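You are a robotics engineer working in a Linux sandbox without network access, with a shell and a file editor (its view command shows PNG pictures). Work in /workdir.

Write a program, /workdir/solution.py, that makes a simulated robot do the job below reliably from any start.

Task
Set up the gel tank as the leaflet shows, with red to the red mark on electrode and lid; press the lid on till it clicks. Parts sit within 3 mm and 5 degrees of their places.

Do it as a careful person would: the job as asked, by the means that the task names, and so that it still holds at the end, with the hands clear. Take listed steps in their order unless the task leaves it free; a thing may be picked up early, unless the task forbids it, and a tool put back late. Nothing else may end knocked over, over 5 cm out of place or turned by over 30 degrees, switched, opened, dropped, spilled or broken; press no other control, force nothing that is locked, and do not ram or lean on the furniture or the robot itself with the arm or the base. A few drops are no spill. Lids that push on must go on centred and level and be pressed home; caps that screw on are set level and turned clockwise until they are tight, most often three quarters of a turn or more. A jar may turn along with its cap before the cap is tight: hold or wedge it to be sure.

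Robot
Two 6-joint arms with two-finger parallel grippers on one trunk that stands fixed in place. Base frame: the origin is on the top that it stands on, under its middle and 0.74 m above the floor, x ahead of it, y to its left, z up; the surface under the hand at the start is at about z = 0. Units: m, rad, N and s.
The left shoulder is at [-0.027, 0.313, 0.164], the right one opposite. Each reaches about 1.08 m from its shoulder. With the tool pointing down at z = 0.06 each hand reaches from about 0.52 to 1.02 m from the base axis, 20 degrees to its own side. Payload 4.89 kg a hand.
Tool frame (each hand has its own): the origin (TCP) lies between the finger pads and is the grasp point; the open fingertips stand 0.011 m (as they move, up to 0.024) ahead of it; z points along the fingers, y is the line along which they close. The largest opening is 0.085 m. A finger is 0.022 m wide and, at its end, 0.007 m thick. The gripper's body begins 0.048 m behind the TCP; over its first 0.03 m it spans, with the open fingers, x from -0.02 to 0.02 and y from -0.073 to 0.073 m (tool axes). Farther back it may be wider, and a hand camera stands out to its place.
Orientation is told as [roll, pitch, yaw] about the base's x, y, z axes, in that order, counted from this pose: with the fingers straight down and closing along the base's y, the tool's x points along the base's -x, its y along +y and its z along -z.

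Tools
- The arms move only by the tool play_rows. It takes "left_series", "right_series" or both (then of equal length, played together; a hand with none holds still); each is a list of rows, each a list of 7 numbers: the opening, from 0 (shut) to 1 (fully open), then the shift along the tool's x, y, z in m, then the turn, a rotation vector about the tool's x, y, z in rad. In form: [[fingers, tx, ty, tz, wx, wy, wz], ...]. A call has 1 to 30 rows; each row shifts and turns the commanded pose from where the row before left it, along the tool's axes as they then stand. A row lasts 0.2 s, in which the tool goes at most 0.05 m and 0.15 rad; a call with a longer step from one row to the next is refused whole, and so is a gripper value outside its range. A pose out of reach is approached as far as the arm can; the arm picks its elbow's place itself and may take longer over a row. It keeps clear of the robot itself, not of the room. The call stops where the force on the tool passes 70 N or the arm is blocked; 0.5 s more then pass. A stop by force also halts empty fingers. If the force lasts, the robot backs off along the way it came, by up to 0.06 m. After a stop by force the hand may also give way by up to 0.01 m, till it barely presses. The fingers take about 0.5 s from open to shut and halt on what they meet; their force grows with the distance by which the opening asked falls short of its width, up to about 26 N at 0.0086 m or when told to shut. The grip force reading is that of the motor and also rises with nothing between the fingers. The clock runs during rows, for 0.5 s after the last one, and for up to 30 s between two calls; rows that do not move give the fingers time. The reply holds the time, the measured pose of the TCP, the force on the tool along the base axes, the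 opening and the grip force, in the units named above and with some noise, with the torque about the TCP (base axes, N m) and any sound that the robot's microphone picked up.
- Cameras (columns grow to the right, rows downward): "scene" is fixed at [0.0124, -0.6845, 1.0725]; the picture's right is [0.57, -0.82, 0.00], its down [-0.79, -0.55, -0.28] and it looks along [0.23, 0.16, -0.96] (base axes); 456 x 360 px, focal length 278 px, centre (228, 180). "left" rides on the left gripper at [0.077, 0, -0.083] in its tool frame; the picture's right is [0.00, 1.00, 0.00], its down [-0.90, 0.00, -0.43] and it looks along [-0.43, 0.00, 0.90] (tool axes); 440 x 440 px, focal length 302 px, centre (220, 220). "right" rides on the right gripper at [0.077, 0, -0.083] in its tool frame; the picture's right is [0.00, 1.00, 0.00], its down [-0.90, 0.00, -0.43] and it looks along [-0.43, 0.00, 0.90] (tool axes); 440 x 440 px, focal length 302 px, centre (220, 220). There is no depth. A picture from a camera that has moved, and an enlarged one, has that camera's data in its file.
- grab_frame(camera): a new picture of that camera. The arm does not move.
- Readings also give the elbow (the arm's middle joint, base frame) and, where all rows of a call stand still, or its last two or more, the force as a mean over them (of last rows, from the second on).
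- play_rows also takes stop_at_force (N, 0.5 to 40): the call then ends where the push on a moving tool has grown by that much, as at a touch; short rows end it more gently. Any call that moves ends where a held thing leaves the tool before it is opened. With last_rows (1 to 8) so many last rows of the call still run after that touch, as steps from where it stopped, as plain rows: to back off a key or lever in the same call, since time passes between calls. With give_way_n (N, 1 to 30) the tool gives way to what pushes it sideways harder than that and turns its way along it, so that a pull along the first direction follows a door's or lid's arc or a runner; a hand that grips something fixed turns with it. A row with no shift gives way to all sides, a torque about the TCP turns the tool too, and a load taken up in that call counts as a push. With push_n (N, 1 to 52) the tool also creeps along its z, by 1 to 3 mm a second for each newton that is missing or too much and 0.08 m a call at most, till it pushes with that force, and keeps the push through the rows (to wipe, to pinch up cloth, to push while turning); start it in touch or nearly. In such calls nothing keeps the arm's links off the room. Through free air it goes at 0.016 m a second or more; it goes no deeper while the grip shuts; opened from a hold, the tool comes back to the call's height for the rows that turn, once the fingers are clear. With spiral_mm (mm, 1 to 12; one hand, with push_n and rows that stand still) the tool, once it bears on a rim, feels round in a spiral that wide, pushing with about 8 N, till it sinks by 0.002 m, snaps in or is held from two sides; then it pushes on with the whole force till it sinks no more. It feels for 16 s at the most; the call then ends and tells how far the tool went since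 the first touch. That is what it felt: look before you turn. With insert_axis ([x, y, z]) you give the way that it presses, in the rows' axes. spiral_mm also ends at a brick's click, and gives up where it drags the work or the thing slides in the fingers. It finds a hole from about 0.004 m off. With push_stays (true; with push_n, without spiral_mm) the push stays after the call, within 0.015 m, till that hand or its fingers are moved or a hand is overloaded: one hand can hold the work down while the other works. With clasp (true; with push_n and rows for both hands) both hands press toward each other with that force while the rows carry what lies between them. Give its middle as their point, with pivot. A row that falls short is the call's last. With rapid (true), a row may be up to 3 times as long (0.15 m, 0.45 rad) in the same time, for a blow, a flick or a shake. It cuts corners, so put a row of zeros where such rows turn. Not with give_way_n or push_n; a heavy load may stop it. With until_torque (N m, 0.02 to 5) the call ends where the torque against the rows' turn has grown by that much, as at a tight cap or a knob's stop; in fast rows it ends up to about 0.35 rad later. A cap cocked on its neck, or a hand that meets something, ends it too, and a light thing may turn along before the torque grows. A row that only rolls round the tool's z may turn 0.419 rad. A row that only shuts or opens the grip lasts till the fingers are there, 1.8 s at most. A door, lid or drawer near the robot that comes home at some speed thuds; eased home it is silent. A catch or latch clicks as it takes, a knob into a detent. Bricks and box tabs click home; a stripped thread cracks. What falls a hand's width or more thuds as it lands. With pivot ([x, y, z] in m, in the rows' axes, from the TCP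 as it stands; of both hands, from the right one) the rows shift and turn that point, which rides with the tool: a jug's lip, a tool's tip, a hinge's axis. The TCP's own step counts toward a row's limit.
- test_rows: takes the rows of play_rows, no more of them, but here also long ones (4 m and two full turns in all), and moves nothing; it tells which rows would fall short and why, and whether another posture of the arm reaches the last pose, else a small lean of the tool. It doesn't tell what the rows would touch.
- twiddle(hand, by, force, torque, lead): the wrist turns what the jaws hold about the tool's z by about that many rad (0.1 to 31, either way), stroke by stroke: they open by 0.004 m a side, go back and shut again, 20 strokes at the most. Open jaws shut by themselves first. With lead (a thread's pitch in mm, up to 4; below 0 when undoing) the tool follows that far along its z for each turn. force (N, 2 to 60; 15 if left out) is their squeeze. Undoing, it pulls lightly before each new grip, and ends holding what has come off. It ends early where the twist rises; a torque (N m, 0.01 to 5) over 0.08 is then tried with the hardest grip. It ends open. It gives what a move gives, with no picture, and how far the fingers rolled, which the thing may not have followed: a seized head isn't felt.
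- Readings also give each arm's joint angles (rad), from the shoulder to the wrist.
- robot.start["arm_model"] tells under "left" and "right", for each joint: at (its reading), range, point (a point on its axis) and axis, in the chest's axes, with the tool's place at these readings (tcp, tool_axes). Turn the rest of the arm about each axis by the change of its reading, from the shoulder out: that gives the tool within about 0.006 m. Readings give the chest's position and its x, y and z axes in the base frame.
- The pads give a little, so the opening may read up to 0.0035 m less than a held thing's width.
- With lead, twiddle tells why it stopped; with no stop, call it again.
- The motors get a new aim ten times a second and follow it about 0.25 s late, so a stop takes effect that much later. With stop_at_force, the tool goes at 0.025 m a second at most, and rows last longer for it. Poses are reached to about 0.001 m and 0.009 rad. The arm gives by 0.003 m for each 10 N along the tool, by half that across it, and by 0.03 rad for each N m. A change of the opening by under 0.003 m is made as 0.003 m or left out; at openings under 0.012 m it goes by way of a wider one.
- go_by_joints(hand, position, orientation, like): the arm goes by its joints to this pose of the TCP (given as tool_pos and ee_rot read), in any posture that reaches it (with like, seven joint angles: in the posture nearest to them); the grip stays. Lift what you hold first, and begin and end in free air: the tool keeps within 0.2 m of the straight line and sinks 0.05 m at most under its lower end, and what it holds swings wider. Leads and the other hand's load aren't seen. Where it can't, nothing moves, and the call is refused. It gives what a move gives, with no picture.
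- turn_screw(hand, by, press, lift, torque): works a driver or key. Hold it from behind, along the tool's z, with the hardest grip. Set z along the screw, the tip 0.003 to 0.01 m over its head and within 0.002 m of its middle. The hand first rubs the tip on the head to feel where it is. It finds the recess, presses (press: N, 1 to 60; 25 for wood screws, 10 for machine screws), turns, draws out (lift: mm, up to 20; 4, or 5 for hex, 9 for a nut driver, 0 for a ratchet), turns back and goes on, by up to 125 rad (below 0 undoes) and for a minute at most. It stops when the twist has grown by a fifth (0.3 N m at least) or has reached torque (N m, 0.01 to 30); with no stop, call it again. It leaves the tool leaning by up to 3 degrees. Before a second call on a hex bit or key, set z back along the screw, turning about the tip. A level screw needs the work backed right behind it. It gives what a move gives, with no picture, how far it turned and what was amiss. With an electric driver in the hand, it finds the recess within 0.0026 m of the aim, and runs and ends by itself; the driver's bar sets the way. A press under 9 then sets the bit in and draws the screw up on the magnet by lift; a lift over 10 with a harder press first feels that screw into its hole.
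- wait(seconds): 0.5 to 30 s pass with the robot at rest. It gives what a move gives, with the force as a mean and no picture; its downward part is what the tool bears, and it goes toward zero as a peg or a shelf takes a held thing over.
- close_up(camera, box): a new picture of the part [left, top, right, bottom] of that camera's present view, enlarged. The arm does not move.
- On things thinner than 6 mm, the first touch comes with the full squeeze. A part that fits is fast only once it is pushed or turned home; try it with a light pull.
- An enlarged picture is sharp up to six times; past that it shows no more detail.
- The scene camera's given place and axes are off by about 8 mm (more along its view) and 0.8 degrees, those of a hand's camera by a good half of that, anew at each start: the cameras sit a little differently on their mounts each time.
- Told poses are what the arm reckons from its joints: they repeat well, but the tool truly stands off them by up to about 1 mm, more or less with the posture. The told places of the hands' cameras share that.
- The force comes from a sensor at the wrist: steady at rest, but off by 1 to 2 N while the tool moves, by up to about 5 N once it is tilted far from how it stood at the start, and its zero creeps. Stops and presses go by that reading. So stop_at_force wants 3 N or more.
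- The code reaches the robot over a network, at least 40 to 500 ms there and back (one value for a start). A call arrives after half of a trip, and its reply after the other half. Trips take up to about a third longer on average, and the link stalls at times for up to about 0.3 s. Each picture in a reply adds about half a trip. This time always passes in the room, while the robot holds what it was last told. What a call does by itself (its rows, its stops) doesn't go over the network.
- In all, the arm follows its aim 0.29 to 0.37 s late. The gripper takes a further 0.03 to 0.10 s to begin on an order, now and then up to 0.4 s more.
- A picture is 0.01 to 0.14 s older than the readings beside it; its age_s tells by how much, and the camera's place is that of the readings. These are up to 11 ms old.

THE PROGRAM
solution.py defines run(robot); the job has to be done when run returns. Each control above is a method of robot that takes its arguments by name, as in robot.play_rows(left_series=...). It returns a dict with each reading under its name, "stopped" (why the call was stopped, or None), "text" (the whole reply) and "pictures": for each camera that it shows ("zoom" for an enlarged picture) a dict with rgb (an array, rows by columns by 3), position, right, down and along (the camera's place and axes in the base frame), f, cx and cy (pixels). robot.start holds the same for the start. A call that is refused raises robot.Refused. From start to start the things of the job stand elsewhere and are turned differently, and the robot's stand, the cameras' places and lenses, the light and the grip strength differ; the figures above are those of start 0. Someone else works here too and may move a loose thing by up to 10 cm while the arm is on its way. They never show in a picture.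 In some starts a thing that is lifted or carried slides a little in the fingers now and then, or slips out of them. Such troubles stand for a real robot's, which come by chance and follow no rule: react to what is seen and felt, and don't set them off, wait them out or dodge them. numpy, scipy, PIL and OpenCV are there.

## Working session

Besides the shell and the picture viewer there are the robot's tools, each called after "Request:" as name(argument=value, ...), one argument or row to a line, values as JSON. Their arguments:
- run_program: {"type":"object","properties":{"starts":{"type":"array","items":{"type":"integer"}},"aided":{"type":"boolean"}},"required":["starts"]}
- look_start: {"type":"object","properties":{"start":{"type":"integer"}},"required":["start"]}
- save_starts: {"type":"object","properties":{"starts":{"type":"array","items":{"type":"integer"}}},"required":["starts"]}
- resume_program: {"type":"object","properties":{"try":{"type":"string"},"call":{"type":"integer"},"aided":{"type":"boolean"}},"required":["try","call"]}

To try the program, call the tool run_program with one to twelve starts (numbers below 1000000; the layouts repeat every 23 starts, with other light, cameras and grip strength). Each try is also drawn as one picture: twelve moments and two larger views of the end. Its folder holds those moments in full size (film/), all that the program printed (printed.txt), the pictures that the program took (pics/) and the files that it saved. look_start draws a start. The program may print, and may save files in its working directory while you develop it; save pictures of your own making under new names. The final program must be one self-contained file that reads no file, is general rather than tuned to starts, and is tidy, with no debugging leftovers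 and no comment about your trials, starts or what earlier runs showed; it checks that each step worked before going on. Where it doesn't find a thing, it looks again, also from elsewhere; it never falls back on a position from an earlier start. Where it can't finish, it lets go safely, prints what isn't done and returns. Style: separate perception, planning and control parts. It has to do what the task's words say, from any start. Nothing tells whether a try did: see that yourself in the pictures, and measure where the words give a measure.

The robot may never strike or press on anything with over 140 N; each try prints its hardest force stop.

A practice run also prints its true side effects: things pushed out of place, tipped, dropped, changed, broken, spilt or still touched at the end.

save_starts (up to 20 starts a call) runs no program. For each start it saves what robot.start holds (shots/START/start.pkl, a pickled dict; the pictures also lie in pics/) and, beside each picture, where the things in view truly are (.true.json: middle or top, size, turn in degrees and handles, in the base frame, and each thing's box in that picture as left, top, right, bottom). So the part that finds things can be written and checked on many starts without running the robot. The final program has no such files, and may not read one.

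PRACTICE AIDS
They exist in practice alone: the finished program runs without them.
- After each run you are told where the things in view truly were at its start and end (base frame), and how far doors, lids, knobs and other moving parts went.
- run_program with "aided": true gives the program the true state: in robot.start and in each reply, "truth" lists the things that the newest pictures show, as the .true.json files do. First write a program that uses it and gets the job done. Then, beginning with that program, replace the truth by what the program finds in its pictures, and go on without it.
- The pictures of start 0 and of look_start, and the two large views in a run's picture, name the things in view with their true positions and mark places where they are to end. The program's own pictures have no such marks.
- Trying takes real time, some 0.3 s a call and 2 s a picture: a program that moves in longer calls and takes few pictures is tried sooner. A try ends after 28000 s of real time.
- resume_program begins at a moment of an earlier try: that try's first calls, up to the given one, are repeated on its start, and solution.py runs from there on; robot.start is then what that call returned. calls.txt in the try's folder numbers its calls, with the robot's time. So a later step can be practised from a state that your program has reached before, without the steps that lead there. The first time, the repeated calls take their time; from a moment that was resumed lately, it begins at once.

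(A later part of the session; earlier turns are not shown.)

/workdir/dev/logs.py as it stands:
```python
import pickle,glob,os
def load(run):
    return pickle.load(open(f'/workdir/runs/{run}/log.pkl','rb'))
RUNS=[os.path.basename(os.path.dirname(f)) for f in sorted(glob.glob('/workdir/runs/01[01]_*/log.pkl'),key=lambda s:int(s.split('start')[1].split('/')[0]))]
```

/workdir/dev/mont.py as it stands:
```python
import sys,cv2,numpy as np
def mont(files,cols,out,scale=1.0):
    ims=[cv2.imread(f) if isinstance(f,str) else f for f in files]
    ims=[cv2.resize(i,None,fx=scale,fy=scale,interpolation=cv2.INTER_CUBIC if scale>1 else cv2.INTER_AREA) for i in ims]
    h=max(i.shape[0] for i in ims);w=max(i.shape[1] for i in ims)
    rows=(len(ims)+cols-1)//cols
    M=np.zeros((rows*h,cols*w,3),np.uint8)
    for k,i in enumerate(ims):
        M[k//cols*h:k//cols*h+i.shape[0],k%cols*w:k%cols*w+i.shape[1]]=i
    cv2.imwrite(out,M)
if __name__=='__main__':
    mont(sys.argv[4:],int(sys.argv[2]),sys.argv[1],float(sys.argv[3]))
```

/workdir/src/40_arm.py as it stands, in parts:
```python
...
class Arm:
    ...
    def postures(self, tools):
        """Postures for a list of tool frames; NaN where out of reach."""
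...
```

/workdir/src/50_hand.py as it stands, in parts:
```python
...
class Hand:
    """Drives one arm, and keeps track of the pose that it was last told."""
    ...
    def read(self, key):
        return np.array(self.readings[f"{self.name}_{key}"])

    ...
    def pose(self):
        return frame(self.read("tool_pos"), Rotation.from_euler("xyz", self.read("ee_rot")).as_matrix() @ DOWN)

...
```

```bash
cd /workdir && export OMP_NUM_THREADS=1 OPENBLAS_NUM_THREADS=1; cat > /tmp/q.py <<'E'
UPTO=50;exec(open('/workdir/dev/env.py').read())
class R: pass
for i in list(range(46)):
    r=R();r.start=pickle.load(open(f'/workdir/shots/{i}/start.pkl','rb'));P=r.start['pictures']['scene'];focus=P['position']-P['along']*P['position'][2]/P['along'][2]
    m='left' if focus[1]>0 else 'right';h=Hand(r,m);d=Hand(r,'left' if m=='right' else 'right')
    print(i,m[0],h.pose[:3,3],h.read('ee_rot'),'| idle',d.pose[:3,3],d.posture,d.read('elbow'),'FLIP' if not np.abs(d.arm.postures(d.pose)[0]-d.posture).max()<.05 else '')
print(ARMS['right'].low,ARMS['right'].high)
E
python3 /tmp/q.py; grep -h inserted runs/011_start[02]/printed.txt
```

```text
0 r [ 0.65 -0.28  0.27] [0. 0. 0.] | idle [ 0.47 -0.08  0.33] [0.68 0.34 1.22 1.56 1.57 0.68] [0.17 0.33 0.56] 
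1 l [0.28 0.38 0.33] [0. 0. 0.] | idle [ 0.65 -0.28  0.27] [0.01 0.26 1.47 1.73 1.57 0.01] [ 0.17 -0.41  0.58] 
2 r [ 0.35 -0.89  0.26] [0. 0. 0.] | idle [ 0.61 -0.04  0.26] [0.51 0.52 1.13 1.65 1.57 0.51] [0.24 0.31 0.53] 
3 l [0.4  0.5  0.29] [0. 0. 0.] | idle [0.39 0.01 0.36] [-1.97 -1.32  0.76 -0.57  1.57 -1.97] [ 0.23 -0.04  0.27] FLIP
4 l [0.47 0.59 0.27] [0. 0. 0.] | idle [ 0.65 -0.28  0.27] [0.01 0.26 1.47 1.73 1.57 0.01] [ 0.17 -0.41  0.58] 
5 l [0.36 0.55 0.34] [-0.  0.  0.] | idle [ 0.51 -0.28  0.27] [ 0.01 -0.07  1.83  1.76  1.57  0.01] [ 0.03 -0.41  0.59] 
6 r [ 0.35 -0.89  0.35] [0. 0. 0.] | idle [ 0.38 -0.06  0.29] [0.75 0.18 1.51 1.7  1.57 0.75] [0.11 0.36 0.58] 
7 r [ 0.35 -0.89  0.35] [0. 0. 0.] | idle [ 0.39 -0.04  0.35] [0.72 0.14 1.41 1.55 1.57 0.72] [0.1  0.38 0.59] 
8 l [0.4  0.52 0.28] [0. 0. 0.] | idle [ 0.65 -0.28  0.27] [0.01 0.26 1.47 1.73 1.57 0.01] [ 0.17 -0.41  0.58] 
9 l [0.45 0.64 0.25] [ 0. -0.  0.] | idle [0.39 0.02 0.36] [-1.97 -1.31  0.71 -0.59  1.57 -1.97] [ 0.22 -0.04  0.28] FLIP
10 r [ 0.4  -0.47  0.31] [0. 0. 0.] | idle [ 0.39 -0.05  0.35] [0.73 0.15 1.41 1.56 1.57 0.73] [0.1  0.37 0.58] 
11 r [ 0.65 -0.28  0.27] [ 0.  0. -0.] | idle [ 0.47 -0.09  0.25] [0.7  0.37 1.37 1.74 1.57 0.69] [0.17 0.32 0.56] 
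12 l [0.52 0.61 0.27] [0. 0. 0.] | idle [ 0.65 -0.28  0.27] [0.01 0.26 1.47 1.73 1.57 0.01] [ 0.17 -0.41  0.58] 
13 r [ 0.36 -0.53  0.34] [0. 0. 0.] | idle [ 0.56 -0.04  0.32] [0.54 0.42 1.12 1.54 1.57 0.54] [0.2  0.32 0.55] 
14 l [0.43 0.55 0.35] [ 0.01 -0.01 -0.  ] | idle [ 0.53 -0.56  0.36] [-0.55 -0.04  1.58  1.54  1.57 -0.56] [ 0.05 -0.41  0.59] 
15 r [ 0.35 -0.9   0.34] [-0. -0.  0.] | idle [ 0.56 -0.    0.33] [0.49 0.36 1.19 1.55 1.57 0.49] [0.19 0.34 0.56] 
16 l [0.38 0.48 0.29] [ 0.  0. -0.] | idle [ 0.65 -0.28  0.27] [0.01 0.26 1.47 1.73 1.57 0.01] [ 0.17 -0.41  0.57] 
17 l [0.43 0.53 0.26] [ 0.  0. -0.] | idle [ 0.65 -0.28  0.27] [0.01 0.26 1.47 1.73 1.57 0.01] [ 0.17 -0.41  0.57] 
18 l [0.46 0.55 0.27] [0. 0. 0.] | idle [0.39 0.01 0.36] [-1.98 -1.32  0.76 -0.56  1.57 -1.98] [ 0.23 -0.04  0.27] FLIP
19 l [0.43 0.53 0.26] [0. 0. 0.] | idle [0.39 0.01 0.36] [-1.97 -1.32  0.75 -0.57  1.57 -1.97] [ 0.23 -0.04  0.27] FLIP
20 l [0.41 0.45 0.33] [ 0. -0. -0.] | idle [ 0.51 -0.28  0.27] [ 0.01 -0.07  1.83  1.76  1.57  0.01] [ 0.03 -0.41  0.59] 
21 l [0.37 0.57 0.33] [ 0.  0. -0.] | idle [ 0.65 -0.28  0.27] [0.01 0.26 1.47 1.73 1.57 0.01] [ 0.17 -0.41  0.58] 
22 l [0.43 0.5  0.3 ] [-0.  0.  0.] | idle [ 0.65 -0.28  0.27] [0.01 0.26 1.47 1.73 1.57 0.01] [ 0.17 -0.41  0.57] 
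23 r [ 0.65 -0.28  0.27] [-0.  0.  0.] | idle [ 0.47 -0.04  0.27] [0.63 0.28 1.45 1.74 1.57 0.63] [0.15 0.34 0.57] 
24 l [0.29 0.38 0.33] [ 0.  0. -0.] | idle [0.39 0.01 0.36] [-1.97 -1.32  0.75 -0.57  1.57 -1.97] [ 0.23 -0.04  0.27] FLIP
25 r [ 0.35 -0.89  0.3 ] [-0. -0.  0.] | idle [ 0.47 -0.08  0.33] [0.68 0.34 1.21 1.55 1.57 0.68] [0.16 0.33 0.56] 
26 l [0.48 0.53 0.26] [ 0. -0. -0.] | idle [ 0.65 -0.28  0.27] [0.01 0.26 1.47 1.73 1.57 0.01] [ 0.17 -0.41  0.57] 
27 l [0.38 0.53 0.33] [0. 0. 0.] | idle [ 0.65 -0.28  0.27] [0.01 0.26 1.47 1.73 1.57 0.01] [ 0.17 -0.41  0.57] 
28 l [0.43 0.53 0.3 ] [ 0.  0. -0.] | idle [ 0.51 -0.28  0.27] [ 0.01 -0.07  1.83  1.76  1.57  0.01] [ 0.03 -0.41  0.59] 
29 r [ 0.35 -0.89  0.27] [0. 0. 0.] | idle [ 0.39 -0.03  0.34] [0.69 0.11 1.48 1.59 1.57 0.69] [0.09 0.39 0.59] 
30 r [ 0.35 -0.9   0.31] [0. 0. 0.] | idle [ 0.47 -0.01  0.28] [0.57 0.22 1.5  1.71 1.57 0.57] [0.13 0.36 0.58] 
31 l [0.41 0.52 0.25] [0. 0. 0.] | idle [ 0.65 -0.28  0.27] [0.01 0.26 1.47 1.73 1.57 0.01] [ 0.17 -0.41  0.57] 
32 l [0.44 0.65 0.32] [ 0. -0.  0.] | idle [ 0.65 -0.28  0.27] [0.01 0.26 1.47 1.73 1.57 0.01] [ 0.17 -0.41  0.57] 
33 r [ 0.35 -0.9   0.33] [0. 0. 0.] | idle [ 0.47 -0.06  0.28] [0.65 0.3  1.39 1.69 1.57 0.65] [0.16 0.34 0.57] 
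34 r [ 0.65 -0.28  0.27] [0. 0. 0.] | idle [ 0.38 -0.06  0.3 ] [0.74 0.17 1.51 1.68 1.57 0.74] [0.11 0.36 0.58] 
35 l [0.44 0.56 0.28] [ 0. -0.  0.] | idle [ 0.65 -0.28  0.27] [0.01 0.26 1.47 1.73 1.57 0.01] [ 0.17 -0.41  0.57] 
36 r [ 0.38 -0.48  0.3 ] [0. 0. 0.] | idle [ 0.39 -0.02  0.35] [0.69 0.1  1.45 1.55 1.57 0.69] [0.09 0.39 0.59] 
37 l [0.49 0.51 0.28] [0. 0. 0.] | idle [ 0.65 -0.28  0.27] [0.01 0.26 1.47 1.73 1.57 0.01] [ 0.17 -0.41  0.57] 
38 r [ 0.35 -0.89  0.26] [0. 0. 0.] | idle [ 0.39 -0.05  0.3 ] [0.72 0.15 1.54 1.68 1.57 0.72] [0.1  0.37 0.58] 
39 l [0.36 0.51 0.26] [ 0. -0.  0.] | idle [0.39 0.02 0.36] [-1.97 -1.31  0.71 -0.6   1.57 -1.97] [ 0.22 -0.04  0.28] FLIP
40 l [0.42 0.44 0.36] [0. 0. 0.] | idle [ 0.65 -0.28  0.27] [0.01 0.26 1.47 1.73 1.57 0.01] [ 0.17 -0.41  0.58] 
41 l [0.45 0.64 0.3 ] [ 0.  0. -0.] | idle [0.39 0.02 0.36] [-1.97 -1.31  0.71 -0.59  1.57 -1.96] [ 0.23 -0.04  0.27] FLIP
42 l [0.52 0.6  0.25] [ 0. -0.  0.] | idle [ 0.65 -0.28  0.27] [0.01 0.26 1.47 1.73 1.57 0.01] [ 0.17 -0.41  0.57] 
43 l [0.51 0.56 0.35] [0. 0. 0.] | idle [0.39 0.01 0.36] [-1.98 -1.32  0.76 -0.56  1.57 -1.98] [ 0.23 -0.04  0.27] FLIP
44 l [0.43 0.57 0.25] [ 0.  0. -0.] | idle [ 0.65 -0.28  0.27] [0.01 0.26 1.47 1.73 1.57 0.01] [ 0.17 -0.41  0.57] 
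45 l [0.38 0.59 0.36] [0. 0. 0.] | idle [ 0.65 -0.28  0.27] [0.01 0.26 1.47 1.73 1.57 0.01] [ 0.17 -0.41  0.57] 
[-2.97 -1.66  0.03 -1.15 -2.97 -3.05] [2.97 1.95 2.86 4.76 2.97 3.05]
  inserted [ 0.1 -0.4 -0.6] [1.3 2.3 8.4] 0.008 None
  inserted [-0.2  0.5 -0.2] [-0.3 -0.2  0.5] 0.008 stopped in row 11 (right hand): the forc
  inserted [-0.1 -0.6  0.5] [0.2 1.  1. ] 0.0559 stopped in row 8 (right hand): the force
  inserted [ 0.1 -0.2  0.6] [ 0.6 -0.1  2.9] 0.0061 stopped in row 8 (right hand): the force
  inserted [ 0.2  0.5 -0.2] [-0.3 -0.2  0.5] 0.0061 stopped in row 8 (right hand): the force
  inserted [ 0.5 -0.1 -0.6] [ 0.8 -0.4  0.5] 0.0049 stopped in row 10 (right hand): the forc
  inserted [ 0.2 -0.7  0.3] [ 0.  -0.2  0.8] 0.0049 stopped in row 10 (right hand): the forc
  inserted [ 0.1 -0.9  0.5] [0.3 0.  0.5] 0.0049 stopped in row 10 (right hand): the forc
  inserted [0.  1.  0.2] [-0.1  1.4  2.6] 0.0141 stopped in row 12 (right hand): the forc
  inserted [-0.1  0.5 -0.1] [0.  1.1 1.9] 0.0079 stopped in row 11 (right hand): the forc
  inserted [-0.4 -0.7  4.8] [-0.3  0.3  0.5] 0.0079 stopped in row 11 (right hand): the forc
  inserted [ 0.  -0.7 -3.5] [0.5 0.1 0.1] 0.0 None
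  inserted [ 0.   0.3 -0.1] [ 0.  -0.2  0.7] 0.006 stopped in row 8 (right hand): the force
  inserted [ 0.1 -0.1 -0.3] [-0.3 -0.4  0.8] 0.006 stopped in row 8 (right hand): the force
  inserted [ 0.2  0.3 -2. ] [ 0.2  0.  -0.7] 0.0048 None
  inserted [ 0.7  0.1 -1.2] [-0.6 -0.2  4.3] 0.0048 None
  inserted [-0.4  0.3 -3.3] [ 0.9 -0.3  0.1] 0.0048 None
  inserted [-1.8 -0.2  0.3] [-5.5 18.2  4.8] 0.0139 None
```

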